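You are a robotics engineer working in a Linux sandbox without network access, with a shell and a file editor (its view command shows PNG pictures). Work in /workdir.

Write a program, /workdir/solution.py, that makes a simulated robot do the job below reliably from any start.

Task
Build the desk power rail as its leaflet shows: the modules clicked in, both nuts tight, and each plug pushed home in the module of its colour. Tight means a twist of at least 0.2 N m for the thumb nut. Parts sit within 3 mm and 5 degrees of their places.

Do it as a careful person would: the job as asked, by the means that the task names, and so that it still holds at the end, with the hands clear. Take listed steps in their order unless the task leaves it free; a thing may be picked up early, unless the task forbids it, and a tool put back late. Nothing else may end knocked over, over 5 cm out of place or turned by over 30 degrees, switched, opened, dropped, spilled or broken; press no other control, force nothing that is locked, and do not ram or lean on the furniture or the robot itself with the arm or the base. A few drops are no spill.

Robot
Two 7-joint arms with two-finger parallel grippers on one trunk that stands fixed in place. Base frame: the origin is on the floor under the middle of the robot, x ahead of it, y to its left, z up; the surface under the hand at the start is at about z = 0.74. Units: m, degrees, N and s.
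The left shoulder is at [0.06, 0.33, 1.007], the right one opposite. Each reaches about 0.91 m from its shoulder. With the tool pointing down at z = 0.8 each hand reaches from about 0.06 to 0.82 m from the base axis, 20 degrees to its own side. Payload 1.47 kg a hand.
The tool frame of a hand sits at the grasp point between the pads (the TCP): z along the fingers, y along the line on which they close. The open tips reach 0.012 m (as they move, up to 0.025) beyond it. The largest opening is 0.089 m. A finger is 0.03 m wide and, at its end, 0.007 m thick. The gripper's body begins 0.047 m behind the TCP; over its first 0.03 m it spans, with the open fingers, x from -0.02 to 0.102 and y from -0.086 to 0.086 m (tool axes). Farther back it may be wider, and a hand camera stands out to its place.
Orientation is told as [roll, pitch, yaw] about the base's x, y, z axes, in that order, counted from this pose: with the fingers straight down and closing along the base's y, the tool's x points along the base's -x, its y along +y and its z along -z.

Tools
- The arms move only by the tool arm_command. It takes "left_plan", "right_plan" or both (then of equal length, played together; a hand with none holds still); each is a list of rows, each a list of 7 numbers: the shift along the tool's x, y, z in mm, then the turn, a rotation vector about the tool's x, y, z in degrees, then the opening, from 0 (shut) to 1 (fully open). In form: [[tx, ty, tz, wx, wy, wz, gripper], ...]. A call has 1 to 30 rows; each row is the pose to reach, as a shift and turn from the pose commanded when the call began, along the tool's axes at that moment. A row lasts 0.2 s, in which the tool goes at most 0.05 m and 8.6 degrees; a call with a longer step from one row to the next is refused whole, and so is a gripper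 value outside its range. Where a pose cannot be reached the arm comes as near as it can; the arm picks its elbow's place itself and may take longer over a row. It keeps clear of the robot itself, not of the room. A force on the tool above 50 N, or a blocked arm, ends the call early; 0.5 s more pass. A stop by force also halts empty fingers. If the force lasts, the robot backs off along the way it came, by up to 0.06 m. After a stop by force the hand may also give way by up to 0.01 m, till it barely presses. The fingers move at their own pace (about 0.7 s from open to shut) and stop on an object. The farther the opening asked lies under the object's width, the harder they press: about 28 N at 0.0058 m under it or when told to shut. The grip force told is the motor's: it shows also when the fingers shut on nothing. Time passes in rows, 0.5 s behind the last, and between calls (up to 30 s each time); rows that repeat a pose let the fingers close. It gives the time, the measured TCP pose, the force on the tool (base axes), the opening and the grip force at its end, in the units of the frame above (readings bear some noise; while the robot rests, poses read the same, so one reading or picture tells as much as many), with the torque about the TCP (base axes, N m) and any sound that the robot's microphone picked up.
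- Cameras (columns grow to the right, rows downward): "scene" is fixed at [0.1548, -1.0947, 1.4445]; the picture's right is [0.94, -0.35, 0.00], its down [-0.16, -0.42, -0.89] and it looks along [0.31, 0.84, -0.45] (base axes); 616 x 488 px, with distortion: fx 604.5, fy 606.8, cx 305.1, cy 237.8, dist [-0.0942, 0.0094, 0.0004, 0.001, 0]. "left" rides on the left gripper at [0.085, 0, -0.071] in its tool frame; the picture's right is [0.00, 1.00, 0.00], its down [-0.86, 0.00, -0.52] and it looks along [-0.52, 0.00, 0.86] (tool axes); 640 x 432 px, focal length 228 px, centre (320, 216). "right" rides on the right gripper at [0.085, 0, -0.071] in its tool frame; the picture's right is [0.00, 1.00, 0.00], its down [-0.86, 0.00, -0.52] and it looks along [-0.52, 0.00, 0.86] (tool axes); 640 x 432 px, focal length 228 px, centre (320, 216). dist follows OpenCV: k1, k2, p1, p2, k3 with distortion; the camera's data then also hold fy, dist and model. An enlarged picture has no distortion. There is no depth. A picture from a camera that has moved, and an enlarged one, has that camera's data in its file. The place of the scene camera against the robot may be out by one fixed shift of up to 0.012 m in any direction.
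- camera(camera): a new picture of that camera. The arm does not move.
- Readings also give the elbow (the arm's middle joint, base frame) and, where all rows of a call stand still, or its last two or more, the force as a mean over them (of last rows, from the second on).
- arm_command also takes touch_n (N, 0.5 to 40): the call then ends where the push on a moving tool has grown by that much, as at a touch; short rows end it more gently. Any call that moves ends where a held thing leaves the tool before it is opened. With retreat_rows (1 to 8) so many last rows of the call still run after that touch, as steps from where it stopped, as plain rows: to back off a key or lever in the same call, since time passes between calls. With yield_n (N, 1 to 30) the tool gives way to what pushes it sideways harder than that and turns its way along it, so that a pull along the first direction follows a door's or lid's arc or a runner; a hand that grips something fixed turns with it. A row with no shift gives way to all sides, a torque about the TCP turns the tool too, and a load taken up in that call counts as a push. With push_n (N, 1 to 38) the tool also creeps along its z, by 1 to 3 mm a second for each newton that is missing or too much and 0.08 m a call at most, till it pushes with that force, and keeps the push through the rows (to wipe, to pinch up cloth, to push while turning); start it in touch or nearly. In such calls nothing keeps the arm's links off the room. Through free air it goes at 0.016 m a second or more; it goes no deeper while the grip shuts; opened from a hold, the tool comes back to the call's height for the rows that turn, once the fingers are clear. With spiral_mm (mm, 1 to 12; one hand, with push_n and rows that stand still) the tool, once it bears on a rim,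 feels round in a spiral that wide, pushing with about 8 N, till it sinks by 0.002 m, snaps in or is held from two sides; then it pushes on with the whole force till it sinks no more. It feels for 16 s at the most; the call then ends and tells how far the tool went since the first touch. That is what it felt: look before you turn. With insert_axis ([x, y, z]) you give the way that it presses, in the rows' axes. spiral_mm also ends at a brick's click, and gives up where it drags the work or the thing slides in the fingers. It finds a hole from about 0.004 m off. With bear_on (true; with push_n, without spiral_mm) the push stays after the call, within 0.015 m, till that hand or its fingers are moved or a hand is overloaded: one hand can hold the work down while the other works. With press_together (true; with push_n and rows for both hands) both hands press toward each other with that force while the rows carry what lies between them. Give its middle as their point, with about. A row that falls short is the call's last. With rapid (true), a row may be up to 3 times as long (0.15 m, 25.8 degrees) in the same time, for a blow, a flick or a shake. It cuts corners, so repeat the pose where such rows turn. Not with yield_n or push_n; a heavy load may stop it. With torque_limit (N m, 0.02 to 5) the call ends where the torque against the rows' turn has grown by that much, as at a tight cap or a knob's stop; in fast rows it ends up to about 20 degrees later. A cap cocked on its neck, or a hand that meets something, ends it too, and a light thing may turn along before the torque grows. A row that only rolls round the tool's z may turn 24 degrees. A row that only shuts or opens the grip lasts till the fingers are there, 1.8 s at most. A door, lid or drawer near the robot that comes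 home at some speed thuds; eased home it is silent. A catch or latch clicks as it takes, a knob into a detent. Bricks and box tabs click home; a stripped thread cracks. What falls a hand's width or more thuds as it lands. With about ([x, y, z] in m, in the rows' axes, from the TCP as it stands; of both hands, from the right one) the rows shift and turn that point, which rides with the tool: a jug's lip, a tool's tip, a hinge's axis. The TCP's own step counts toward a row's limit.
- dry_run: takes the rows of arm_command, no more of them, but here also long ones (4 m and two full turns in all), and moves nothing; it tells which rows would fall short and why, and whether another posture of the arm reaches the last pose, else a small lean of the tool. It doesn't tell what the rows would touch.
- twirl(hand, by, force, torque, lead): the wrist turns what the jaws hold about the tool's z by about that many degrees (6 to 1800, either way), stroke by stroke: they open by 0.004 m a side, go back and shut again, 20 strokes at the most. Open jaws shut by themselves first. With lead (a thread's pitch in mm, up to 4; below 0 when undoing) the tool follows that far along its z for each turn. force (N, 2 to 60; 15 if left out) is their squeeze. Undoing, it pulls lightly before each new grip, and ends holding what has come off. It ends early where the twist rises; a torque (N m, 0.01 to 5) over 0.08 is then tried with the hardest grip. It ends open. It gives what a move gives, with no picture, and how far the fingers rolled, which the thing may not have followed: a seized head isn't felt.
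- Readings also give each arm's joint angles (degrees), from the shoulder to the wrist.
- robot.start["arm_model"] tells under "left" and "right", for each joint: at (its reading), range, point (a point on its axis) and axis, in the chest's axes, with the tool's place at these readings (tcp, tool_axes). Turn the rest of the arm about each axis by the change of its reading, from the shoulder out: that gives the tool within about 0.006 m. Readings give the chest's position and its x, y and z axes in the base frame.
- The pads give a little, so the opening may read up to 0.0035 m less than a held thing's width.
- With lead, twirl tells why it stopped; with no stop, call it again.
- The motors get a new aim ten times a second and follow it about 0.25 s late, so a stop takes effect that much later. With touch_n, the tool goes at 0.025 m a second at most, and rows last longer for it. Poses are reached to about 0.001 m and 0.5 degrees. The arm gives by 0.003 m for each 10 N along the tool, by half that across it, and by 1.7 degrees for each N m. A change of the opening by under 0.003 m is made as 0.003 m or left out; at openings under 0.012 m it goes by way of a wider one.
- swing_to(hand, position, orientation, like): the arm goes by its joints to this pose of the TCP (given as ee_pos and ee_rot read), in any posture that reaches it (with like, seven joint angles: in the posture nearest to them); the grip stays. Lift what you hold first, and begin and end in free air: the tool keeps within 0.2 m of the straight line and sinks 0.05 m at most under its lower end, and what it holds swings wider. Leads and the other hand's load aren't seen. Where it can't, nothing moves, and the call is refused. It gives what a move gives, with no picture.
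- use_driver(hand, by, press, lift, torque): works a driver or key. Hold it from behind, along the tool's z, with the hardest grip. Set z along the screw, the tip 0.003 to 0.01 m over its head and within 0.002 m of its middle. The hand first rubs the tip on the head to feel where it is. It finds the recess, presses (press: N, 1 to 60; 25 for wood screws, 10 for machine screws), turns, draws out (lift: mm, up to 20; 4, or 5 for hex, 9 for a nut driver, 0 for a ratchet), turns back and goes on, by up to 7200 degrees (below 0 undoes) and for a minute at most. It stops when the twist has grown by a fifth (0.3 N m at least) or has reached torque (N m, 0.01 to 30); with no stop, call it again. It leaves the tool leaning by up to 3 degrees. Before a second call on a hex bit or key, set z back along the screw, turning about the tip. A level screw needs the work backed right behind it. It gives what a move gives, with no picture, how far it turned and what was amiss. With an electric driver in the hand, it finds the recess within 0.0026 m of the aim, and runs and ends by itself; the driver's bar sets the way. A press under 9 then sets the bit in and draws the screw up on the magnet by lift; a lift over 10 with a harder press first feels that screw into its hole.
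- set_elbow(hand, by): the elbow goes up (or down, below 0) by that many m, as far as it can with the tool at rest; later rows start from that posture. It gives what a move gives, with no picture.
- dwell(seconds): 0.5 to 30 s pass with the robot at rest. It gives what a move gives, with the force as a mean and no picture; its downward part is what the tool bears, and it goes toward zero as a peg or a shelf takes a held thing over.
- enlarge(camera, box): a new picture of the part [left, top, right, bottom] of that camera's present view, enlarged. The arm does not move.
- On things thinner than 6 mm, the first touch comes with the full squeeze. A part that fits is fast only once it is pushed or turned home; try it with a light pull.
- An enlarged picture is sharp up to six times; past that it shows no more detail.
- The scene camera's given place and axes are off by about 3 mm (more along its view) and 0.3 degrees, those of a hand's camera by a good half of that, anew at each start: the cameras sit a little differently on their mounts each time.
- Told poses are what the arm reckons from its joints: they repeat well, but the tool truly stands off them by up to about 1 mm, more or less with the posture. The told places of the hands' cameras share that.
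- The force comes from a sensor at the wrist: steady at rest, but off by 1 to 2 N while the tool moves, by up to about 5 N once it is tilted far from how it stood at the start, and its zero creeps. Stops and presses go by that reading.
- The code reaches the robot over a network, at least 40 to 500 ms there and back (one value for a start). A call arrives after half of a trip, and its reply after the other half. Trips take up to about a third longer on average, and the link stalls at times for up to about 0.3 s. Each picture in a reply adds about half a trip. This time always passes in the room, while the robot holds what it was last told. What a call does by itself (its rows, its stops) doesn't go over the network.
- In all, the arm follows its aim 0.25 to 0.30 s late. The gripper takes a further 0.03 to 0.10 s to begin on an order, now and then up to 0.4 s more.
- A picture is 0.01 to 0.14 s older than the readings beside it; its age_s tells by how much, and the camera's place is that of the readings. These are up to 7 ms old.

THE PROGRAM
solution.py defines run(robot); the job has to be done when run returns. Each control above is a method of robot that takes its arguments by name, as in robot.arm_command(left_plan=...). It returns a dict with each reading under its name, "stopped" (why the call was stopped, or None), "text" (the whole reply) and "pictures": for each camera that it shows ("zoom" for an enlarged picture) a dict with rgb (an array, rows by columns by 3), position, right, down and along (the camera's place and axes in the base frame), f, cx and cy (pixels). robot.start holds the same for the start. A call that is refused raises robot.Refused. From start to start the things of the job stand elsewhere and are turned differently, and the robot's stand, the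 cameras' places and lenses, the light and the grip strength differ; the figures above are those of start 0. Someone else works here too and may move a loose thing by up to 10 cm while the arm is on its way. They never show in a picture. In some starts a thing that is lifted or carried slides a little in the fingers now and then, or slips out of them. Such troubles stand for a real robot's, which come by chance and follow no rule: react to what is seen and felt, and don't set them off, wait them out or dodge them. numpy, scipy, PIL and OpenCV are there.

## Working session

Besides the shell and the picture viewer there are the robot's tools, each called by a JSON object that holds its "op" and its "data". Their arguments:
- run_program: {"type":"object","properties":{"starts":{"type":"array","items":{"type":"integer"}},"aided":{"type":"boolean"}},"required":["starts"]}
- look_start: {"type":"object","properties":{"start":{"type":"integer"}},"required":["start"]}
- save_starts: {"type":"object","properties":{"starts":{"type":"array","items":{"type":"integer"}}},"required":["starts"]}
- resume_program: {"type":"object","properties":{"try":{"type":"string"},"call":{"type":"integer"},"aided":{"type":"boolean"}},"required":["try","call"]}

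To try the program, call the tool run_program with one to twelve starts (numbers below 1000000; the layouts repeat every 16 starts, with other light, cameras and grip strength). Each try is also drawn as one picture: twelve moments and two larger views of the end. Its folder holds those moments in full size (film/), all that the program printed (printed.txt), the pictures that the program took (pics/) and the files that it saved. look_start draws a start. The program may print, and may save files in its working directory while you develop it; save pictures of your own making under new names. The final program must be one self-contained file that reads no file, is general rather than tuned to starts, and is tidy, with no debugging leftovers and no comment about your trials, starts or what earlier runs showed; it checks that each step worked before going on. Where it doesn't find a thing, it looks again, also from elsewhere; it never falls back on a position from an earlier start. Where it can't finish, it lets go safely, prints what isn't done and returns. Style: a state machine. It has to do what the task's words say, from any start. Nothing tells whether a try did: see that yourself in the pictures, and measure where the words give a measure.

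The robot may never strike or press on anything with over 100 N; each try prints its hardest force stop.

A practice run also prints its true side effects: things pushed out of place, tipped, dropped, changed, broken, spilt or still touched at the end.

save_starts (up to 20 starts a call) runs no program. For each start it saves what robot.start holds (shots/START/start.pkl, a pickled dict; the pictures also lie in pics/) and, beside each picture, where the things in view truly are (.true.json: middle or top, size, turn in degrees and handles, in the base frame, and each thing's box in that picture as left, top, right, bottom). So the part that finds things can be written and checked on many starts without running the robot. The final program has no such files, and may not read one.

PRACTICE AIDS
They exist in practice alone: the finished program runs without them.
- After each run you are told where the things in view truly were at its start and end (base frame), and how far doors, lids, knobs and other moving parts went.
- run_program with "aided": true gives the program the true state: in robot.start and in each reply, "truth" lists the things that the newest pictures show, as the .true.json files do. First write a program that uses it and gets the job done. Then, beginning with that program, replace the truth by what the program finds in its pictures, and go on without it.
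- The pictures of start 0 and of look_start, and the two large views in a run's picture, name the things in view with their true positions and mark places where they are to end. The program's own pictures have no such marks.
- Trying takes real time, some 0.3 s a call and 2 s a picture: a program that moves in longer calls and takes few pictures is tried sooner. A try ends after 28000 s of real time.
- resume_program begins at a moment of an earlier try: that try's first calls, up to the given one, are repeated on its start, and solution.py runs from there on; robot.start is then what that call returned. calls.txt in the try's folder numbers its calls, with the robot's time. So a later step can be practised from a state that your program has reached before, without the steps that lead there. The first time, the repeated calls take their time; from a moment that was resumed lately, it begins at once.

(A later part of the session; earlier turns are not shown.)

```bash
cd /workdir; cat src/c_arm.py src/d_shape.py
```

```text
# ---------------------------------------------------------- arms and cameras

FULL_GAP = 88.8 * MM
ROW_SHIFT, ROW_TURN = 40 * MM, 8.0
NOMINAL_MOUNT = pose([0.085, 0, -0.071], np.array([Y, -unit([0.8563, 0, 0.5165]), unit([-0.5165, 0, 0.8563])]).T)


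class Setback(Exception):
    """A step did not work out; the state machine looks again and retries."""


class Picture:
    """A pinhole picture with the pose of its camera and of the hand that took it."""

    def __init__(self, shot, camera, tool, gap, balance=(0.0, 0.0)):
        self.rgb, self.balance = shot["rgb"], np.asarray(balance)
        self.f, self.centre = shot["f"], np.array([shot["cx"], shot["cy"]])
        self.camera, self.tool, self.gap = camera, tool, gap
        self.size = np.array(self.rgb.shape[1::-1])
        self.field = EdgeField(self)

    @property
    def eye(self):
        return self.camera[:3, 3]

    def project(self, points):
        local = (np.asarray(points) - self.eye) @ self.camera[:3, :3]
        return self.centre + self.f * local[..., :2] / np.maximum(local[..., 2:], 1e-3) - 0.5

    def rays(self, pixels):
        flat = (np.asarray(pixels) + 0.5 - self.centre) / self.f
        return np.concatenate([flat, np.ones_like(flat[..., :1])], axis=-1) @ self.camera[:3, :3].T

    def at_height(self, pixels, z):
        rays = self.rays(pixels)
        return self.eye + rays * (z - self.eye[2]) / rays[..., 2:]


class Link:
    """The robot's calls, keeping the newest readings."""

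    def __init__(self, robot):
        self.robot, self.readings = robot, robot.start

    def __call__(self, name, **arguments):
        reply = getattr(self.robot, name)(**arguments)
        if "left_ee_pos" in reply:
            self.readings = reply
        return reply


class Arm:
    """One arm with its gripper and camera."""

    def __init__(self, link, side):
        self.link, self.side = link, side
        self.sign = 1 if side == "left" else -1
        start = link.readings
        chest = pose(start["chest position"], np.array(start["chest axes"]).T)
        self.chain = Kinematics(start["arm_model"][side], chest)
        self.aim, self.opening = self.tool, FULL_GAP
        self.mount, self.told_mounts = NOMINAL_MOUNT, []

    def read(self, name):
        return self.link.readings[f"{self.side}_{name}"]

    @property
    def tool(self):
        R = Rotation.from_euler("xyz", self.read("ee_rot"), degrees=True).as_matrix()
        return pose(self.read("ee_pos"), R @ FINGERS_DOWN)

    @property
    def joints(self):
        return np.radians(self.read("joint angles"))

    @property
    def gap(self):
        return self.read("finger_gap")

    @property
    def force(self):
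        return np.array(self.read("contact_force"))

    def play(self, poses, **options):
        """Run through the poses, a row each; gives the last reply."""
        while True:
            local = [inverse(self.aim) @ T for T in poses[:30]]
            wide = [i for i, T in enumerate(local) if i and np.linalg.norm(rotvec(T[:3, :3])) > 165]
            local = local[:wide[0]] if wide else local
            rows = [[*map(float, T[:3, 3] / MM), *map(float, rotvec(T[:3, :3])), float(self.opening / FULL_GAP)]
                    for T in local]
            reply = self.link("arm_command", **{f"{self.side}_plan": rows}, **options)
            short = "out of reach" in reply["text"]
            self.aim = self.tool if reply["stopped"] or short or "push_n" in options else poses[len(rows) - 1]
            poses = poses[len(rows):]
            if reply["stopped"] or short or not poses:
                return reply

    def path(self, goal, start=None, step=ROW_SHIFT, wind=0):
        """Rows on a straight line that start and end gently; `wind` adds whole turns."""
        start = self.aim if start is None else start
        tilts = [align(-Z, T[:3, 2]) for T in (start, goal)]
        yaw = rotvec(tilts[1].T @ goal[:3, :3] @ start[:3, :3].T @ tilts[0])[2] + 360 * wind
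        leans = [rotvec(t) for t in tilts]
        shift = goal[:3, 3] - start[:3, 3]
        way, sweep = np.linalg.norm(shift) + 1e-9, abs(yaw) + np.linalg.norm(leans[1] - leans[0]) + 1e-9
        length = max(way / step, sweep / ROW_TURN, 1e-6)
        ease = min(1.0, length * min(3 * MM / way, 1.5 / sweep))
        marks = [0.0]
        while marks[-1] < length - 1e-9:
            left = length - marks[-1]
            marks.append(marks[-1] + (left if left < 1.7 * ease and len(marks) > 1 else
                                      min(1.0, ease + 1.5 * marks[-1], max(ease, 0.55 * left), left)))
        poses = []
        for s in 1 - np.array(marks[-2::-1]) / length:
            lean = Rotation.from_rotvec(leans[0] + s * (leans[1] - leans[0]), degrees=True).as_matrix()
            poses.append(pose(start[:3, 3] + s * shift, lean @ turn(Z, s * yaw) @ tilts[0].T @ start[:3, :3]))
        return poses

    def line(self, goal, step=ROW_SHIFT, **options):
        return self.play(self.path(goal, step=step), **options)

    def set_opening(self, gap):
        self.opening = float(np.clip(gap, 0, FULL_GAP))
        return self.play([self.aim])

    def follows(self, poses):
        """The least slack of the joints along these poses, from the present posture."""
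        q, least = self.joints[None], []
        for T in poses[::-3][::-1]:
            q, miss = self.chain.converge(T[None], q, 4, settle=0.02)
            least.append(self.chain.slack(q)[0] if miss[0] < 2 * MM else -90.0)
        return min(least[len(least) // 4:])

    def swing(self, goal):
        q, _ = self.chain.solve([goal])
        euler = Rotation.from_matrix(goal[:3, :3] @ FINGERS_DOWN).as_euler("xyz", degrees=True)
        reply = self.link("swing_to", hand=self.side, position=goal[:3, 3].tolist(),
                          orientation=euler.tolist(), like=np.degrees(q[0]).tolist())
        self.aim = self.tool if reply["stopped"] else goal
        return reply

    def wrap(self, shot):
        axes = np.array([shot["right"], shot["down"], shot["along"]]).T
        told = pose(shot["position"], Rotation.from_matrix(axes).as_matrix())
        self.told_mounts.append(inverse(self.tool) @ told)
        mounts = np.array(self.told_mounts)
        mean = pose(mounts[:, :3, 3].mean(axis=0), Rotation.from_matrix(mounts[:, :3, :3]).mean().as_matrix())
        tool = told @ inverse(mean)
        return Picture(shot, tool @ self.mount, tool, self.gap)

    def picture(self, pixel=(320, 216), zoom=1.0):
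        """A picture, enlarged round a pixel of the full view."""
        if zoom <= 1:
            return self.wrap(self.link("camera", camera=self.side)["pictures"][self.side])
        half = np.array([320, 216]) / zoom
        middle = np.clip(pixel, half, np.array([640, 432]) - half)
        box = [*map(float, middle - half), *map(float, middle + half)]
        return self.wrap(self.link("enlarge", camera=self.side, box=box)["pictures"]["zoom"])

    def close_up(self, point, span):
        """A picture that shows about `span` metres from top to bottom round the point."""
        local = apply(inverse(self.tool @ self.mount), point)
        zoom = np.clip(432 * local[2] / (228 * span), 1.0, 6.0)
        return self.picture(np.array([320, 216]) + 228 * local[:2] / local[2], zoom)


# ------------------------------------------------------------------ shapes

def box(x, y, z):
    """Limits in mm; a single number is a width about the middle."""
    return np.array([(-v / 2, v / 2) if np.isscalar(v) else v for v in (x, y, z)], float).T * MM


def stroke(a, b, spacing):
    """Points along a segment, with their tangents."""
    a, b = np.asarray(a, float), np.asarray(b, float)
    n = max(2, round(np.linalg.norm(b - a) / spacing))
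    return np.hstack([a + np.outer((np.arange(n) + 0.5) / n, b - a), np.tile(unit(b - a), (n, 1))])


def ring(x, y, z, diameter, n=16):
    """Points of a level circle (mm), with their tangents."""
    t = (np.arange(n) + 0.5) * 2 * np.pi / n
    out = np.column_stack([np.cos(t), np.sin(t), 0 * t])
    return np.hstack([(np.array([x, y, z]) + out * diameter / 2) * MM, np.cross(Z, out)])


def frame(x, y, z, spacing=2 * MM):
    """Points of a level rectangle (mm), with their tangents."""
    (x0, y0, _), (x1, y1, _) = box(x, y, 0)
    corners = [(x0, y0, z * MM), (x1, y0, z * MM), (x1, y1, z * MM), (x0, y1, z * MM)]
    return np.vstack([stroke(corners[i - 1], corners[i], spacing) for i in range(4)])


def box_edges(limits, spacing):
    parts = []
    for axis in range(3):
        others = [i for i in range(3) if i != axis]
        for sides in itertools.product((0, 1), repeat=2):
            ends = limits.copy()
            ends[:, others] = limits[sides, others]
            parts.append(stroke(*ends, spacing))
    return np.vstack(parts)


def lengthwise(half, y, z, spacing=4 * MM):
    """The two lines along x at plus and minus y (mm)."""
    return np.vstack([stroke(np.array([-half, s * y, z]) * MM, np.array([half, s * y, z]) * MM, spacing) for s in (-1, 1)])


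def crosswise(places, half, z, spacing=2.5 * MM):
    """Lines along y at these x (mm)."""
    return np.vstack([stroke(np.array([x, -half, z]) * MM, np.array([x, half, z]) * MM, spacing) for x in places])


def corners(limits):
    return np.array(list(itertools.product(*np.transpose(limits))))


class Shape:
    """Boxes and upright cylinders, with the edges by which they are recognised.

    `marks` are further edges; a `bare` shape has no others on its boxes. With `rounding`
    the first box has round edges, of which only the silhouette shows.
    """

    def __init__(self, boxes=(), drums=(), marks=(), bare=False, rounding=0.0, spacing=2.5 * MM):
        self.boxes = np.reshape(boxes, (-1, 2, 3))
        self.drums = np.reshape(drums, (-1, 2, 3))
        self.solids = np.concatenate([self.boxes, self.drums])
        self.bounds = np.array([self.solids[:, 0].min(axis=0), self.solids[:, 1].max(axis=0)])
        self.middle = self.bounds.mean(axis=0)
        self.radius = np.linalg.norm(self.bounds[1] - self.middle)
        self.rounding, self.spacing, self.sketches = rounding, spacing, {}
        rims = [ring(*d.mean(axis=0)[:2] / MM, z / MM, (d[1, 0] - d[0, 0]) / MM, 24) for d in self.drums for z in d[:, 2]]
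        self.hull = np.vstack([corners(b) for b in self.boxes] + [r[:, :3] for r in rims])
        lines = [np.zeros((0, 6)), *marks]
        if rounding:
            self.core = box_edges(self.boxes[0] + [[rounding], [-rounding]], spacing / 2)
            self.solids[0] += [[0.3 * rounding], [-0.3 * rounding]]
        if not bare:
            lines += [box_edges(b, spacing) for b in self.boxes[bool(rounding):]] + rims
        self.lines = np.vstack(lines)

    def hides(self, eye, points, grow=-0.05 * MM):
        """Which points a solid hides from the eye (all in the shape's frame)."""
        way = (eye - points)[:, None] + 1e-12
        low, high = self.solids[:, 0] - grow, self.solids[:, 1] + grow
        a, b = (low - points[:, None]) / way, (high - points[:, None]) / way
        enter, leave = np.minimum(a, b).max(axis=2), np.maximum(a, b).min(axis=2)
        for i in range(len(self.boxes), len(self.solids)):
            off, flat = points[:, :2] - self.solids[i].mean(axis=0)[:2], way[:, 0, :2]
            nearest = -(off * flat).sum(axis=1) / (flat ** 2).sum(axis=1)
            room = ((high[i, 0] - low[i, 0]) / 2) ** 2 - ((off + nearest[:, None] * flat) ** 2).sum(axis=1)
            half = np.sqrt(np.maximum(room, 0) / (flat ** 2).sum(axis=1))
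            enter[:, i], leave[:, i] = np.maximum(enter[:, i], nearest - half), np.minimum(leave[:, i], nearest + half)
        return (np.maximum(enter, 0) < np.minimum(leave, 1)).any(axis=1)

    def edges(self, eye):
        """The edge points that are seen from the eye, with their tangents."""
        lines = [self.lines]
        for low, high in self.drums:
            middle, r = (low + high) / 2, (high[0] - low[0]) / 2
            toward = (eye - middle) * [1, 1, 0] + [1e-9, 0, 0]
            cos = r / max(np.linalg.norm(toward), r)
            for side in (-1, 1):
                at = middle + r * (cos * unit(toward) + side * np.sqrt(1 - cos ** 2) * np.cross(Z, unit(toward)))
                lines.append(stroke([*at[:2], low[2]], [*at[:2], high[2]], self.spacing))
        lines = np.vstack(lines)
        lines = lines[~self.hides(eye, lines[:, :3])]
        if self.rounding:
            points, tangents = self.core[:, :3], self.core[:, 3:]
            outward = np.sign(points - self.boxes[0].mean(axis=0)) * (1 - np.abs(tangents))
            normals = unit(np.cross(tangents, eye - points) + 1e-12)
            normals *= np.sign((normals * outward).sum(axis=1, keepdims=True))
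            silhouette = np.hstack([points + normals * self.rounding, tangents])
            lines = np.vstack([lines, silhouette[(normals * outward > -1e-6).all(axis=1)]])
        return lines

    def sketch(self, eye):
        """A thinned set of the edges, kept for each rough direction of view."""
        key = tuple(np.round(6 * unit(eye - self.middle)))
        if key not in self.sketches:
            self.sketches[key] = self.edges(self.middle + (0.22 + 2 * self.radius) * unit(key))[::2]
        return self.sketches[key]

    def lowest(self, T):
        return apply(T, self.hull)[:, 2].min()

    def resting(self, R, place, level):
        """The pose with this rotation whose middle is over the place and foot at the level."""
        return pose([*(place[:2] - (R @ self.middle)[:2]), level - (self.hull @ R[2]).min()], R)
```

```bash
cd /workdir; cat src/e_fit.py src/f_kit.py
```

```text
# ---------------------------------------------------- fitting shapes to edges

class EdgeField:
    """Measures how far the nearest edge of a picture lies from expected edge points."""

    def __init__(self, picture):
        self.picture, self.levels = picture, {}

    def level(self, k):
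        """The picture at 1 / 2**k of its size, and the slope that its grain alone gives."""
        if k not in self.levels:
            image = cv2.pyrDown(self.level(k - 1)[0]) if k else \
                cv2.GaussianBlur(self.picture.rgb.astype(np.float32), (0, 0), 0.8)
            slope = np.linalg.norm(image[::3, 2:] - image[::3, :-2], axis=2) / 2
            self.levels[k] = image, float(np.percentile(slope, 35))
        return self.levels[k]

    def search(self, pixels, normals, reach):
        """Offsets along the normals (pixels) and the strengths (0 to 1) of the edges there."""
        k = int(np.clip(np.log2(max(reach, 1) / 3.5), 0, 3))
        image, grain = self.level(k)
        n = int(np.clip(np.ceil(reach / 2 ** k), 2, 9)) + 2
        steps = np.arange(-n, n + 1)
        grid = (pixels[:, None, None] / 2 ** k + steps[:, None] * normals[:, None, None]
                + np.array([-2.0, 0, 2])[:, None, None] * (normals[:, ::-1] * [1, -1])[:, None, None])
        grid = grid.reshape(len(pixels), -1, 2).astype(np.float32)
        values = cv2.remap(image, grid, None, cv2.INTER_LINEAR, borderMode=cv2.BORDER_REPLICATE)
        values = values.reshape(len(pixels), 3, -1, 3)
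        across = values.mean(axis=1)
        slope = np.linalg.norm(across[:, 2:] - across[:, :-2], axis=2) / 2
        along = np.linalg.norm(values[:, 2, 2:-2] - values[:, 0, 2:-2], axis=2) / 4
        before, peak, after = slope[:, :-2], slope[:, 1:-1], slope[:, 2:]
        offsets = (steps[2:-2] + np.clip(0.5 * (after - before) / (2 * peak - before - after + 1e-6), -0.5, 0.5)) * 2 ** k
        clear = np.maximum(peak - 1.5 * along - grain, 0) * ((peak >= before) & (peak >= after))
        strength = clear / (clear + 1.0 + grain)
        best = np.argmax(strength * np.exp(-(offsets / reach) ** 2 * 1.5), axis=1)
        rows = np.arange(len(pixels))
        return offsets[rows, best], strength[rows, best]


def no_screens(picture):
    return ()


def unscreened(picture, points, screens):
    """Which points lie in the picture and behind none of its (shape, pose, margin) screens."""
    pixels = picture.project(points)
    keep = ((pixels > 4) & (pixels < picture.size - 5)).all(axis=1)
    for screen, S, margin in screens(picture):
        back = inverse(S)
        keep[keep] = ~screen.hides(apply(back, picture.eye), apply(back, points[keep]), margin)
    return keep


def visible_edges(shape, T, picture, screens):
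    lines = shape.edges(apply(inverse(T), picture.eye))
    return lines[unscreened(picture, apply(T, lines[:, :3]), screens)]


def measure(lines, T, picture, reach):
    """For each edge point: its miss (m), the edge's strength and the way that a shift acts."""
    points, tangents = apply(T, lines[:, :3]), lines[:, 3:] @ T[:3, :3].T
    pixels = picture.project(points)
    run = picture.project(points + tangents * MM) - pixels
    normals = unit(run[:, ::-1] * [1, -1] + 1e-9)
    scale = ((points - picture.eye) @ picture.camera[:3, 2]) / picture.f
    offsets, strength = picture.field.search(pixels, normals, reach / np.median(scale))
    slant = ((pixels - picture.centre) * normals).sum(axis=1, keepdims=True) / picture.f
    ways = np.hstack([normals, -slant]) @ picture.camera[:3, :3].T
    length = np.minimum(np.linalg.norm(run, axis=1) * scale / MM, 1)
    return offsets * scale, strength, ways, length


WIDE, NEAR, FINE = (4, 4, 3, 2, 1.4, 1, 0.7), (2.5, 1.8, 1.2, 0.8, 0.6, 0.6), (1.0, 0.7, 0.6, 0.6)


def fit(shape, T, pictures, reaches=NEAR, leeway=None, screens=no_screens, axes=np.eye(3)):
    """Move the shape from pose T onto the pictures' edges.

    `reaches` are the search widths of the rounds (mm). `leeway` (mm and degrees, along
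    `axes`) ties the result to T. Gives the pose and the share of edges that were found.
    """
    start, pivot = T, shape.middle
    leeway = np.array([20] * 3 + [40] * 3 if leeway is None else leeway) * np.repeat([MM, np.pi / 180], 3)
    tie = np.kron(np.eye(2), axes.T) / leeway[:, None]
    pixel = min(np.linalg.norm(apply(T, pivot) - p.eye) / p.f for p in pictures)
    for i, reach in enumerate(np.maximum(np.array(reaches) * MM, 1.3 * min(pixel, MM))):
        if i % 3 == 0 or i == len(reaches) - 1:
            seen = [(p, visible_edges(shape, T, p, screens)) for p in pictures]
            seen = [(p, lines) for p, lines in seen if len(lines)]
        if not seen:
            return T, 0.0
        miss, strength, ways, length = map(np.concatenate, zip(*(measure(l, T, p, reach) for p, l in seen)))
        levers = (np.vstack([l[:, :3] for _, l in seen]) - pivot) @ T[:3, :3].T
        J = np.hstack([ways, np.cross(levers, ways)])
        drift = np.concatenate([apply(start, pivot) - apply(T, pivot), np.radians(rotvec(start[:3, :3] @ T[:3, :3].T))])
        step = np.zeros(6)
        for width in reach * np.array([1.0, 0.5, 0.35]):
            weight = length * strength / (1 + ((miss - J @ step) / width) ** 2) ** 2 / (1.5 * reach) ** 2
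            step = np.linalg.solve((J.T * weight) @ J + tie.T @ tie, (J.T * weight) @ miss + tie.T @ tie @ drift)
        R = Rotation.from_rotvec(step[3:]).as_matrix() @ T[:3, :3]
        T = pose(apply(T, pivot) + step[:3] - R @ pivot, R)
    found = strength * np.exp(-((miss - J @ step) / (0.6 * reach)) ** 2)
    return T, float(found @ length / length.sum())


# ------------------------------------------------------ the kit and its bench
# Sizes are in mm. The rail's frame lies on the board under the rail's middle, with x
# leading away from the mains end and y toward the leaflet. A part's frame lies under
# its middle and has the rail's axes once the part is in its place.

BOARD_LEVEL = 0.758
TABLE, FLOOR, WALL_TOP, STUD_X, STUD_TOP = -18.0, 5.0, 16.0, 181.0, 43.0
MODULE_HEIGHT, BLOCK_HEIGHT, PLATE, HOLDER_TOP, HOLDER_Y = 28.0, 22.0, 3.0, 20.0, 180.0
RIDGES = (-161, -115, -69, -23, 23, 46, 69, 92, 115, 138, 161)

RAIL = Shape(
    boxes=[box(400, (s * 23, s * 26)[::s], (0, 13.4)) for s in (-1, 1)]
    + [box(400, (s * 24.5, s * 26)[::s], (0, 15.8)) for s in (-1, 1)]
    + [box(420, (s * 26.4, s * 37)[::s], (0, 7.4)) for s in (-1, 1)]
    + [box((s * 200.7, s * 210.2)[::s], 74, (0, 7.4)) for s in (-1, 1)],
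    drums=[box((s * STUD_X - 3, s * STUD_X + 3), 6, (FLOOR, STUD_TOP - 1)) for s in (-1, 1)],
    marks=[crosswise([x + s * 1.77 for x in RIDGES for s in (-1, 1)], 21, FLOOR),
           crosswise([-210.2, -200.7, 200.7, 210.2], 22, 7.4),
           *(lengthwise(196, y, z) for y, z in ((23, FLOOR), (23, 13.4), (24.5, 15.8), (26, 15.8), (37, 7.4))),
           *(ring(s * STUD_X, 0, STUD_TOP, 4, 12) for s in (-1, 1))],
    bare=True)

FASCIA = Shape(
    boxes=[box(400, (s * 20.4, s * 26)[::s], (8, 11)) for s in (-1, 1)]
    + [box(400, (s * 23, s * 26)[::s], (0, 8)) for s in (-1, 1)]
    + [box((s * 162, s * 200)[::s], 52, (8, 11)) for s in (-1, 1)],
    marks=[lengthwise(198, 26, 11), lengthwise(198, 26, 0), lengthwise(160, 20.4, 11),
           crosswise([-200, 200], 24, 11, 1.5 * MM), crosswise([-162, 162], 19, 11, 1.5 * MM),
           *(ring(s * STUD_X, 0, 11, 8) for s in (-1, 1))],
    bare=True)

BLOCK = Shape([box(33.6, 44.6, (0, BLOCK_HEIGHT))], marks=[ring(0, 0, z, 7.7) for z in (0, BLOCK_HEIGHT)])
NUT = Shape(drums=[box(25.2, 25.2, (5, 15)), box(14, 14, (0, 5))], marks=[ring(0, 0, z, 6.5) for z in (0, 15)])


def module(width, marks=(), extra=()):
    return Shape([box(width - 0.8, 44.8, (0.1, 21.6)), box(width, 39.3, (9.3, MODULE_HEIGHT)), *extra], marks=marks)


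def port(x, y):
    return module(22.2, [frame(x, y, MODULE_HEIGHT)])


def plug(x, y, height, pin):
    return Shape([box(x, y, (0, height)), pin], rounding=2 * MM)


SOCKET = module(44.9, [ring(0, 0, MODULE_HEIGHT, 34.6, 40), *(ring(0, y, MODULE_HEIGHT, 5.4, 10) for y in (-9.5, 9.5))])
SWITCH = module(44.9, extra=[box(15.4, 25.4, (MODULE_HEIGHT, 31.6))])
CHARGER = Shape([box(23.8, 35.6, (0, 34))], [box(4, (y - 2, y + 2), (-16, 0)) for y in (-9.5, 9.5)], rounding=2 * MM)

# Hue (degrees) and strength of each colour, on log channel ratios against a neutral grey.
COLOURS = {"red": (6, 1.05), "orange": (56, 1.1), "yellow": (82, 1.15), "gold": (77, 1.2),
           "green": (142, 0.87), "blue": (233, 0.72), "purple": (300, 0.67)}


class Part:
    """One loose thing of the kit: what it is, where it belongs and where it was last seen."""

    def __init__(self, name, kind, colour, shape, x, z, label=None, stand=None):
        self.name, self.kind, self.colour, self.shape = name, kind, colour, shape
        self.seat = pose(np.array([x, 0, z]) * MM)
        self.label, self.stand = label, stand
        self.pose, self.placed, self.sure_of_way = None, False, False

    @property
    def middle(self):
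        return apply(self.pose, self.shape.middle)


def leaflet_parts():
    """The parts in the order of the leaflet's steps."""
    top = FLOOR + MODULE_HEIGHT
    plate = FLOOR + BLOCK_HEIGHT + PLATE
    return [
        Part("switch module", "module", "black", SWITCH, -138, FLOOR),
        Part("first white socket module", "module", "white", SOCKET, -92, FLOOR),
        Part("second white socket module", "module", "white", SOCKET, -46, FLOOR),
        Part("red socket module", "module", "red", SOCKET, 0, FLOOR, label="middle"),
        Part("blank module", "module", "white", module(22.2), 34.5, FLOOR),
        Part("usb module", "module", "orange", port(5.8, 13.3), 57.5, FLOOR, label="end"),
        Part("phone module", "module", "yellow", port(7.8, 10.4), 80.5, FLOOR, label="end"),
        Part("network module", "module", "blue", port(9.2, 12.9), 103.5, FLOOR, label="end"),
        Part("audio module", "module", "green", module(22.2, [ring(0, 0, MODULE_HEIGHT, 4, 10)]), 126.5, FLOOR, label="end"),
        Part("video module", "module", "purple", port(5.8, 15.3), 149.5, FLOOR, label="end"),
        Part("first end block", "block", "grey", BLOCK, -STUD_X, FLOOR),
        Part("second end block", "block", "grey", BLOCK, STUD_X, FLOOR),
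        Part("fascia", "fascia", "grey", FASCIA, 0, plate - 11),
        Part("first thumb nut", "nut", "gold", NUT, -STUD_X, plate),
        Part("second thumb nut", "nut", "gold", NUT, STUD_X, plate),
        Part("red charger", "plug", "red", CHARGER, 0, top, stand=-300),
        Part("usb stick", "plug", "orange", plug(8.8, 17.7, 26.5, box(4.5, 12, (-10, 0))), 57.5, top, stand=-240),
        Part("network tester", "plug", "blue", plug(13.8, 15.8, 28.5, box(8, 11.6, (-12, 0))), 103.5, top, stand=-185),
        Part("video stick", "plug", "purple", plug(11.8, 25.8, 40, box(4.5, 14, (-10, 0))), 149.5, top, stand=-130),
    ]


BOARD = box((-386, 390), (-76, 243), (-60, 0))
HOLDER = box((-325, -110), (155, 205), (0, HOLDER_TOP))
CLOTH = box((-800, -412), (-140, 235), (-60, TABLE + 5))
TABLE_TOP = box((-800, 540), (-335, 258), (-80, TABLE))
SIDE_TABLE = box((560, 900), (-230, 300), (-80, 130))
LEAFLET = (box(1400, (0, 420), (-40, 0)), pose(np.array([0, 256, TABLE]) * MM, turn(X, 60)))
CHANNEL = [box(420, 74, (0, 7.4)), box(400, (23, 26), (0, WALL_TOP)), box(400, (-26, -23), (0, WALL_TOP)), *RAIL.drums]


def tip_depth(gap):
    """How far the finger tips reach beyond the TCP at this opening."""
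    return np.sqrt(0.055 ** 2 - (0.035465 - (FULL_GAP - gap) / 2) ** 2) - 0.030039


def finger_boxes(gap, opening=None):
    """Pad, finger and two links on each side, over all gaps from `gap` up to `opening`."""
    opening = gap if opening is None else opening
    inner, outer, tip, back = gap / MM / 2, opening / MM / 2, tip_depth(gap) / MM - 1, tip_depth(opening) / MM - 1
    sizes = [(32.6, 0, 6.5, -38, 0), (17, 6, 12, -42, -7.5), (26, 0, 30, -70, -42), (26, 30, 48, -90, -53)]
    return np.array([box(x, (s * (inner + y0), s * (outer + y1))[::s], (back + z0, tip + z1))
                     for x, y0, y1, z0, z1 in sizes for s in (-1, 1)])


HAND_BOXES = np.array([box((-23, 29), 104, (-85, -47)), box(76, 104, (-160, -85)), box((-58, -30), 38, (-124, -82)),
                       box((73, 109), 50, (-102, -66)), box((30, 85), 30, (-130, -90)), box(100, 100, (-280, -160))])


def fingers(gap):
    return Shape([*finger_boxes(gap), box((-23, 29), 104, (-70, -47))], bare=True)
```

```bash
cd /workdir; cat src/g_sight.py dev/lib.py
```

```text
# ------------------------------------------------------------ finding things

BOARD_TINT = np.array([0.21, 0.29])
WAYS = 8
FACES_UP = [np.eye(3), turn(X, 180), turn(Y, 90), turn(X, 90)]


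def ramp(value, low, high):
    return np.clip((value - low) / (high - low), 0, 1)


def tones(rgb, balance):
    """Log brightness and the two log channel ratios."""
    log = np.log(np.asarray(rgb, np.float32) + 2)
    return log.mean(axis=-1), log[..., :2] - log[..., 1:] - balance


def likeness(colour, tint):
    """How well tints agree with a colour's hue; white, grey and black are all neutral."""
    strength = np.linalg.norm(tint, axis=-1)
    if colour not in COLOURS:
        return 1 - ramp(strength, 0.12, 0.24)
    hue, full = COLOURS[colour]
    off = (np.degrees(np.arctan2(tint[..., 1], tint[..., 0])) - hue + 180) % 360 - 180
    warm = 40 < hue < 100
    return (1 - ramp(np.abs(off), *((9, 17) if warm else (20, 35)))) * ramp(strength / full, *((0.5, 0.7) if warm else (0.25, 0.5)))


def sample(picture, points):
    """The colours at those of the points that the picture shows."""
    pixels = np.round(picture.project(points)).astype(int)
    pixels = pixels[((pixels >= 0) & (pixels < picture.size)).all(axis=1)]
    return picture.field.level(0)[0][pixels[:, 1], pixels[:, 0]]


def covered(picture, things):
    """A mask of the pixels on these (shape, pose) pairs."""
    mask = np.zeros(picture.size[::-1], np.uint8)
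    for shape, T in things:
        for solid in shape.solids:
            outline = np.clip(picture.project(apply(T, corners(solid))), -5000, 5000).astype(np.int32)
            cv2.fillConvexPoly(mask, cv2.convexHull(outline), 255)
    return mask


class Plan:
    """A picture redrawn on a level grid round a centre; rows run along the base's x."""

    def __init__(self, picture, centre, half, cell, hidden=()):
        self.picture, self.centre, self.cell = picture, np.asarray(centre), cell
        self.half = np.round(np.broadcast_to(half, 2) / cell).astype(int)
        steps = np.meshgrid(*(np.arange(-n, n + 1) * cell for n in self.half), 0.0, indexing="ij")
        self.points = self.centre + np.stack(steps, axis=-1)[:, :, 0]
        self.pixels = picture.project(self.points).astype(np.float32)
        pixel = np.linalg.norm(picture.eye - self.centre) / picture.f
        smooth = cv2.GaussianBlur(picture.rgb.astype(np.float32), (0, 0), float(np.clip(0.45 * cell / pixel, 0.5, 4)))
        self.image = cv2.remap(smooth, self.pixels, None, cv2.INTER_LINEAR, borderMode=cv2.BORDER_REPLICATE)
        self.seen = self.clear_of([(fingers(picture.gap), picture.tool), *hidden])
        self.shade, self.tint = tones(self.image, picture.balance)

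    def clear_of(self, things):
        free = cv2.remap(255 - covered(self.picture, things), self.pixels, None, cv2.INTER_NEAREST)
        return cv2.erode(free, np.ones((3, 3), np.uint8)) > 0

    def cells(self, points):
        eye = self.picture.eye
        flat = (points - eye)[:, :2] * ((self.centre[2] - eye[2]) / (points[:, 2:] - eye[2]))
        return (eye[:2] + flat - self.centre[:2]) / self.cell + self.half

    def edge_layers(self):
        """For each direction of an edge, how strongly one passes near each cell."""
        gx, gy = (cv2.Sobel(self.image, cv2.CV_32F, *order, scale=1 / 8) for order in ((0, 1), (1, 0)))
        xx, xy, yy = (gx * gx).sum(axis=2), (gx * gy).sum(axis=2), (gy * gy).sum(axis=2)
        slope, way = np.sqrt(np.hypot(xx - yy, 2 * xy)), np.arctan2(2 * xy, xx - yy)
        grain = np.median(slope[self.seen]) if self.seen.any() else 1.0
        clear = np.maximum(slope - 1.5 * grain, 0) * self.seen
        strength = clear / (clear + 2 + 2 * grain)
        layers = [strength * (0.5 - 0.5 * np.cos(way - 2 * np.pi * k / WAYS)) ** 5 for k in range(WAYS)]
        layers = np.array([cv2.GaussianBlur(layer.astype(np.float32), (0, 0), 1.0) for layer in layers])
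        return layers - 0.7 * layers.mean(axis=0)


def match(shape, poses, plans, reach, colour=None):
    """Slide each pose level by up to `reach`; gives (score, pose) pairs, the best first."""
    cell = plans[0].cell
    n = np.round(np.broadcast_to(reach, 2) / cell).astype(int)
    windows = []
    for plan in plans:
        paint = likeness(colour, plan.tint) * plan.seen if colour else 0 * plan.shade
        layers = np.concatenate([plan.edge_layers(), [cv2.blur(paint.astype(np.float32), (3, 3))]])
        windows.append(np.lib.stride_tricks.sliding_window_view(layers, 2 * n + 1, axis=(1, 2)))
    inner = shape.middle + 0.6 * (corners(shape.bounds) - shape.middle)
    found = []
    for T in poses:
        total, back = 0, inverse(T)
        for plan, window in zip(plans, windows):
            lines = shape.sketch(apply(back, plan.picture.eye))
            at, ahead, inside = (plan.cells(apply(T, p)) for p in (lines[:, :3], lines[:, :3] + lines[:, 3:] * cell, inner))
            run = ahead - at
            way = np.round(np.arctan2(run[:, 1], run[:, 0]) / np.pi * WAYS).astype(int) % WAYS
            weight = np.minimum(np.hypot(*run.T), 1)
            weight = np.concatenate([weight / weight.sum(), np.full(8, 0.3 / 8)]).astype(np.float32)
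            i, j = np.clip(np.round(np.vstack([at, inside])).astype(int) - n, 0, np.array(window.shape[1:3]) - 1).T
            total = total + np.tensordot(weight, window[np.append(way, [WAYS] * 8), i, j], 1)
        best = np.unravel_index(np.argmax(total), total.shape)
        found.append((float(total[best]) / len(plans), shifted(T, [*((best - n) * cell), 0])))
    return sorted(found, key=lambda pair: -pair[0])


def spread(count):
    """Directions spread evenly over the sphere."""
    z, round_ = 1 - (2 * np.arange(count) + 1) / count, np.arange(count) * np.pi * (3 - 5 ** 0.5)
    return np.column_stack([np.sqrt(1 - z * z) * np.cos(round_), np.sqrt(1 - z * z) * np.sin(round_), z])


def attitudes(part, flat):
    """Rotations in which a part may lie: on a face, or in any way at all."""
    if part.kind == "nut":
        return FACES_UP[:2] + [turn(Z, yaw) @ FACES_UP[2] for yaw in range(0, 360, 15)] if flat else \
            [align(Z, axis) for axis in spread(200)]
    if flat:
        return [turn(Z, yaw) @ R for k, R in enumerate(FACES_UP) for yaw in range(0, 180 if k < 2 else 360, 10)]
    return [align(Z, axis) @ turn(Z, spin) for axis in spread(220) if axis[2] > 0 for spin in range(0, 180, 14)]


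def lookalikes(part, T):
    """The poses in which the part fills about the same space."""
    size = part.shape.bounds[1] - part.shape.bounds[0]
    turns = [np.eye(3), turn(X, 180)]
    if part.kind != "nut" and abs(size[0] - size[1]) < 3 * MM:
        turns += [R @ turn(Z, 90) for R in turns]
    return [T @ pose(part.shape.middle - R @ part.shape.middle, R) for R in turns]


def distinct(found, part, count):
    """The best poses that differ from one another."""
    kept = []
    for _, T in found:
        axes = [2] if part.kind == "nut" else [0, 1, 2]
        if not any(np.abs((T[:3, axes] * K[:3, axes]).sum(axis=0)).min() > 0.96
                   and np.linalg.norm(apply(T, part.shape.middle) - apply(K, part.shape.middle)) < 7 * MM for K in kept):
            kept.append(T)
            if len(kept) == count:
                break
    return kept


def painted(part, T, pictures, screens=no_screens):
    """How well the colour where the part should show agrees with its own (0 to 1)."""
    shape, shares, shades = part.shape, [], []
    core = max(shape.solids, key=lambda solid: np.prod(solid[1] - solid[0]))
    steps = np.array(list(itertools.product((-0.55, 0, 0.55), repeat=3)))
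    inner = apply(T, core.mean(axis=0) + steps * (core[1] - core[0]) / 2)
    around = apply(T, shape.middle) + np.vstack([ring(0, 0, 0, 2 * shape.radius / MM + d, 40)[:, :3] for d in (30, 50)])
    for picture in pictures:
        inside, outside = sample(picture, inner[unscreened(picture, inner, screens)]), sample(picture, around)
        if len(inside) > 8:
            shade, tint = tones(inside, picture.balance)
            share = likeness(part.colour, tint)
            if part.shape is SWITCH:
                shade, share = np.percentile(shade, 30), np.maximum(share, likeness("red", tint) * (share.mean() > 0.2))
            shares.append(share.mean())
            if len(outside) > 8:
                shades.append(np.median(shade) - np.median(tones(outside, 0)[0]))
    shade = np.mean(shades) if shades else None
    bright = 1.0 if shade is None else {"white": ramp(shade, -0.3, -0.05), "black": 1 - ramp(shade, -0.25, 0.0),
                                        "grey": 1 - ramp(shade, 0.15, 0.35)}.get(part.colour, 1.0)
    return float(np.mean(shares) * bright) if shares else 0.0


def recognise(part, pictures, place, levels, screens=no_screens, reach=18 * MM, good=0.55):
    """Search round a place for the part, resting on one of the levels; gives (score, pose)."""
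    shape = part.shape
    centre = [*place[:2], max(levels) + 12 * MM]
    plans = [Plan(picture, centre, shape.radius + reach + 25 * MM, 1.3 * MM) for picture in pictures]
    best = (0.0, None)
    for flat in (True, False):
        poses = [shape.resting(R, place, level) for R in attitudes(part, flat) for level in (levels if flat else levels[:1])]
        rough = [fit(shape, T, pictures, WIDE, screens=screens)
                 for T in distinct(match(shape, poses, plans, reach, part.colour), part, 4 if flat else 10)]
        for T in distinct(sorted(((score, T) for T, score in rough), key=lambda pair: -pair[0]), part, 2):
            for variant in lookalikes(part, T):
                variant, score = fit(shape, variant, pictures, WIDE[2:] + FINE, screens=screens)
                score *= ramp(painted(part, variant, pictures, screens), 0.1, 0.7)
                score *= ramp(shape.lowest(variant) - min(levels), -9 * MM, -4 * MM)
                best = max(best, (float(score), variant), key=lambda pair: pair[0])
        if best[0] > good:
            break
    return best
import pickle,time,glob,sys,os
for f in sorted(glob.glob('/workdir/src/[a-h]_*.py')): exec(compile(open(f).read(),f,'exec'))
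np.set_printoptions(precision=4,suppress=True,linewidth=200)
def load(fn):
    d=pickle.load(open(fn if fn.endswith('.pkl') else fn+'.pkl','rb'))
    if 'png' in d: d['rgb']=cv2.imdecode(np.frombuffer(d['png'],np.uint8),1)[:,:,::-1].copy()
    if 'camera' not in d:
        d['camera']=pose(d['position'],Rotation.from_matrix(np.array([d['right'],d['down'],d['along']]).T).as_matrix()); d['tool']=d['camera']@inverse(NOMINAL_MOUNT); d['gap']=FULL_GAP
    p=Picture(d,d['camera'],d['tool'],d['gap']); p.extra=d.get('extra'); p.name=fn
    return p
def sheet(out,ims,cols=3,scale=1.0,gain=1.0,labels=None):
    o=[]
    for i,im in enumerate(ims):
        im=np.clip(im[:,:,::-1]*gain,0,255).astype('uint8')
        if scale!=1: im=cv2.resize(im,None,fx=scale,fy=scale,interpolation=cv2.INTER_AREA if scale<1 else cv2.INTER_CUBIC)
        im=np.ascontiguousarray(im)
        if labels: cv2.putText(im,str(labels[i]),(4,14),0,0.45,(0,255,255),1)
        o.append(im)
    H=max(i.shape[0] for i in o);W=max(i.shape[1] for i in o)
    o=[cv2.copyMakeBorder(i,0,H-i.shape[0],0,W-i.shape[1],0) for i in o]
    while len(o)%cols: o.append(np.zeros_like(o[0]))
    cv2.imwrite('/workdir/view/'+out+'.png',np.vstack([np.hstack(o[i:i+cols]) for i in range(0,len(o),cols)]))
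def overlay(pic,items,up=1,gain=1.0,screens=no_screens):
    im=np.clip(pic.rgb*gain,0,255).astype('uint8')
    if up!=1: im=cv2.resize(im,None,fx=up,fy=up,interpolation=cv2.INTER_CUBIC)
    for shape,T in items:
        l=visible_edges(shape,T,pic,screens)
        if not len(l): continue
        m,s,w,ln=measure(l,T,pic,0.6*MM)
        for uv,mm,ss in zip(pic.project(apply(T,l[:,:3])),m,s):
            ok=ss*np.exp(-(mm/0.36/MM)**2)
            cv2.circle(im,tuple(np.round(((uv+0.5)*up-0.5)*16).astype(int)),20,(0,255,255) if ok>0.3 else (255,0,255),-1,cv2.LINE_AA,4)
    return im
def all_lines(shape,eye):
    h=shape.hides; shape.hides=lambda e,p,g=0: np.zeros(len(p),bool)
    l=shape.edges(eye); shape.hides=h
    return l
def bundle(make,par,free,inst,reaches=(1.2,0.8,0.6,0.5,0.5,0.4,0.4),screens=no_screens,verbose=True,psig=3.0):
    """inst: list of dict(pics,T,leeway,prior)"""
    par=dict(par); par0=dict(par)
    for reach in np.array(reaches)*MM:
        sh=make(**par); pert=[make(**{**par,k:par[k]+1e-4}) for k in free]
        H=np.eye(len(free))/psig**2; g=np.array([par0[k]-par[k] for k in free])/psig**2; back=[]; sc=[]
        for I in inst:
            T=I['T']; Js=[];Ms=[];Ws=[];F=[]
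            for p in I['pics']:
                eye=apply(inverse(T),p.eye); L=all_lines(sh,eye)
                P=apply(T,L[:,:3]); uv=p.project(P)
                keep=~sh.hides(eye,L[:,:3])&((uv>4)&(uv<p.size-5)).all(1)
                for s,S,m in screens(p): keep&=~s.hides(apply(inverse(S),p.eye),apply(inverse(S),P),m)
                if keep.sum()<3: continue
                miss,st,ways,ln=measure(L[keep],T,p,reach)
                D=[]
                for q in pert:
                    L2=all_lines(q,eye)
                    D.append((((L2[keep,:3]-L[keep,:3])@T[:3,:3].T)*ways).sum(1)/1e-4 if len(L2)==len(L) else np.zeros(keep.sum()))
                lev=(L[keep,:3]-sh.middle)@T[:3,:3].T
                Js.append(np.column_stack([ways,np.cross(lev,ways)]+D)); Ms.append(miss); Ws.append(ln*st/(1+(miss/(0.5*reach))**2)**2/(1.5*reach)**2)
                F.append((st*np.exp(-(miss/0.36/MM)**2)@ln/ln.sum()))
            J=np.vstack(Js);M=np.concatenate(Ms);W=np.concatenate(Ws); I['score']=np.mean(F)
            A=(J.T*W)@J; b=(J.T*W)@M
            lw=np.array(I.get('leeway',[20]*3+[40]*3))*np.repeat([MM,np.pi/180],3); S=I.get('prior',T)
            drift=np.concatenate([apply(S,sh.middle)-apply(T,sh.middle),np.radians(rotvec(S[:3,:3]@T[:3,:3].T))])
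            A[:6,:6]+=np.diag(1/lw**2); b[:6]+=drift/lw**2
            Ai=np.linalg.inv(A[:6,:6]); H+=A[6:,6:]-A[6:,:6]@Ai@A[:6,6:]; g+=b[6:]-A[6:,:6]@Ai@b[:6]; back.append((Ai,A[:6,6:],b[:6]))
        d=np.linalg.solve(H,g)
        for k,x in zip(free,d): par[k]+=x
        for I,(Ai,B,b) in zip(inst,back):
            step=Ai@(b-B@d); T=I['T']; R=Rotation.from_rotvec(step[3:]).as_matrix()@T[:3,:3]
            I['T']=pose(apply(T,sh.middle)+step[:3]-R@sh.middle,R)
    if verbose: print({k:(round(float(par[k]),2),round(float(s),2)) for k,s in zip(free,np.sqrt(np.diag(np.linalg.inv(H))))},'score %.2f'%np.mean([I['score'] for I in inst]))
    return par
RUNS=sorted(glob.glob('/workdir/runs/00[67]_*/'))
def finger_marks(px=15,pz=11,bx=16.3,bt=6.4,cz=10.6,py=0,g=44.4):
    m=[]
    for s in (-1,1):
        P=lambda x,y,z: np.array([x,s*(g+y),z])*MM
        m+=[stroke(P(bx,bt,-2),P(bx,bt,8),0.5*MM),stroke(P(15.3,2.8,cz),P(15.3,5.4,cz),0.15*MM),
            stroke(P(-11,py,pz),P(11,py,pz),1.0*MM),stroke(P(-px,py,-8),P(-px,py,7),0.8*MM)]
    return Shape([box(1,1,(-60,-59))],marks=m,bare=True)
_mounts={}
def mount_of(d,h):
    if (d,h) not in _mounts:
        pics=[load(d+f'fing_{h}_{k}') for k in 'ab']
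        for p in pics: p.camera=NOMINAL_MOUNT
        T,s=max((fit(finger_marks(),pose(NOMINAL_MOUNT[:3,2]*k*MM),pics,WIDE+FINE,leeway=[5,5,5,.15,.15,.15]) for k in (-3,0,3)),key=lambda x:x[1])
        _mounts[d,h]=(inverse(T)@NOMINAL_MOUNT,T,s,pics)
    return _mounts[d,h]
def cload(f):
    p=load(f); h='left' if 'left' in os.path.basename(f) else 'right'
    p.camera=p.tool@mount_of(os.path.dirname(f)+'/',h)[0]; p.hand=h
    return p
def truth_of(d):
    return pickle.load(open(d+'truth.pkl','rb'))
def rail_truth(d):
    c=[t for t in truth_of(d) if t['name']=='red charger'][0]['centre']
    return pose([c[0]-0.18,c[1]-0.3,0.758],turn(Z,-90))
def ortho(p,T,xr,yr,z,res=0.25,grid=10):
    xs=np.arange(xr[0],xr[1],res); ys=np.arange(yr[1],yr[0],-res)
    G=np.stack(list(np.meshgrid(xs,ys))+[np.full((len(ys),len(xs)),z)],-1)*MM
    im=cv2.remap(p.rgb,p.project(apply(T,G)).astype(np.float32),None,cv2.INTER_CUBIC)
    if grid:
        for x in range(int(np.ceil(xr[0]/grid))*grid,int(xr[1]),grid):
            u=int(round((x-xr[0])/res)); cv2.line(im,(u,0),(u,8),(0,255,255)); cv2.putText(im,str(x),(u-10,20),0,0.35,(0,255,255))
        for y in range(int(np.ceil(yr[0]/grid))*grid,int(yr[1]),grid):
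            v=int(round((yr[1]-y)/res)); cv2.line(im,(0,v),(8,v),(0,255,255)); cv2.putText(im,str(y),(10,v+4),0,0.35,(0,255,255))
    return im
def tri(obs):
    A=np.zeros((3,3));b=np.zeros(3)
    for p,uv in obs:
        r=unit(p.rays(np.array(uv,float))); P=np.eye(3)-np.outer(r,r); A+=P; b+=P@p.eye
    x=np.linalg.solve(A,b)
    return x,[np.round(p.project(x)-uv,1) for p,uv in obs]
def board_points():
    g=lambda xr,yr: [[x,y,0] for x in np.arange(*xr,8) for y in np.arange(*yr,8)]
    return np.array(g((-380,380),(-70,-42))+g((-380,380),(42,64))+g((-100,380),(130,235))+g((-380,-215),(-42,140))+g((215,380),(-42,140)))*MM
_bal={}
def bload(f):
    p=cload(f); d=os.path.dirname(f)+'/'
    if (d,p.hand) not in _bal:
        c=np.vstack([sample(cload(g),apply(rail_truth(d),board_points())) for g in glob.glob(d+f'survey_{p.hand}*')])
        _bal[d,p.hand]=np.median(tones(c,0)[1],0)-BOARD_TINT
    p.balance=_bal[d,p.hand]
    return p
def part_named(n):
    return [p for p in leaflet_parts() if p.name.endswith(n)][0]
def levels_at(T,place):
    l=apply(inverse(T),place)[:2]; out=np.max(np.maximum(BOARD[0,:2]-l,l-BOARD[1,:2]))
    return [0.758+z*MM for z,ok in ((TABLE,out>-0.035),(0,out<0.02)) if ok]
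```

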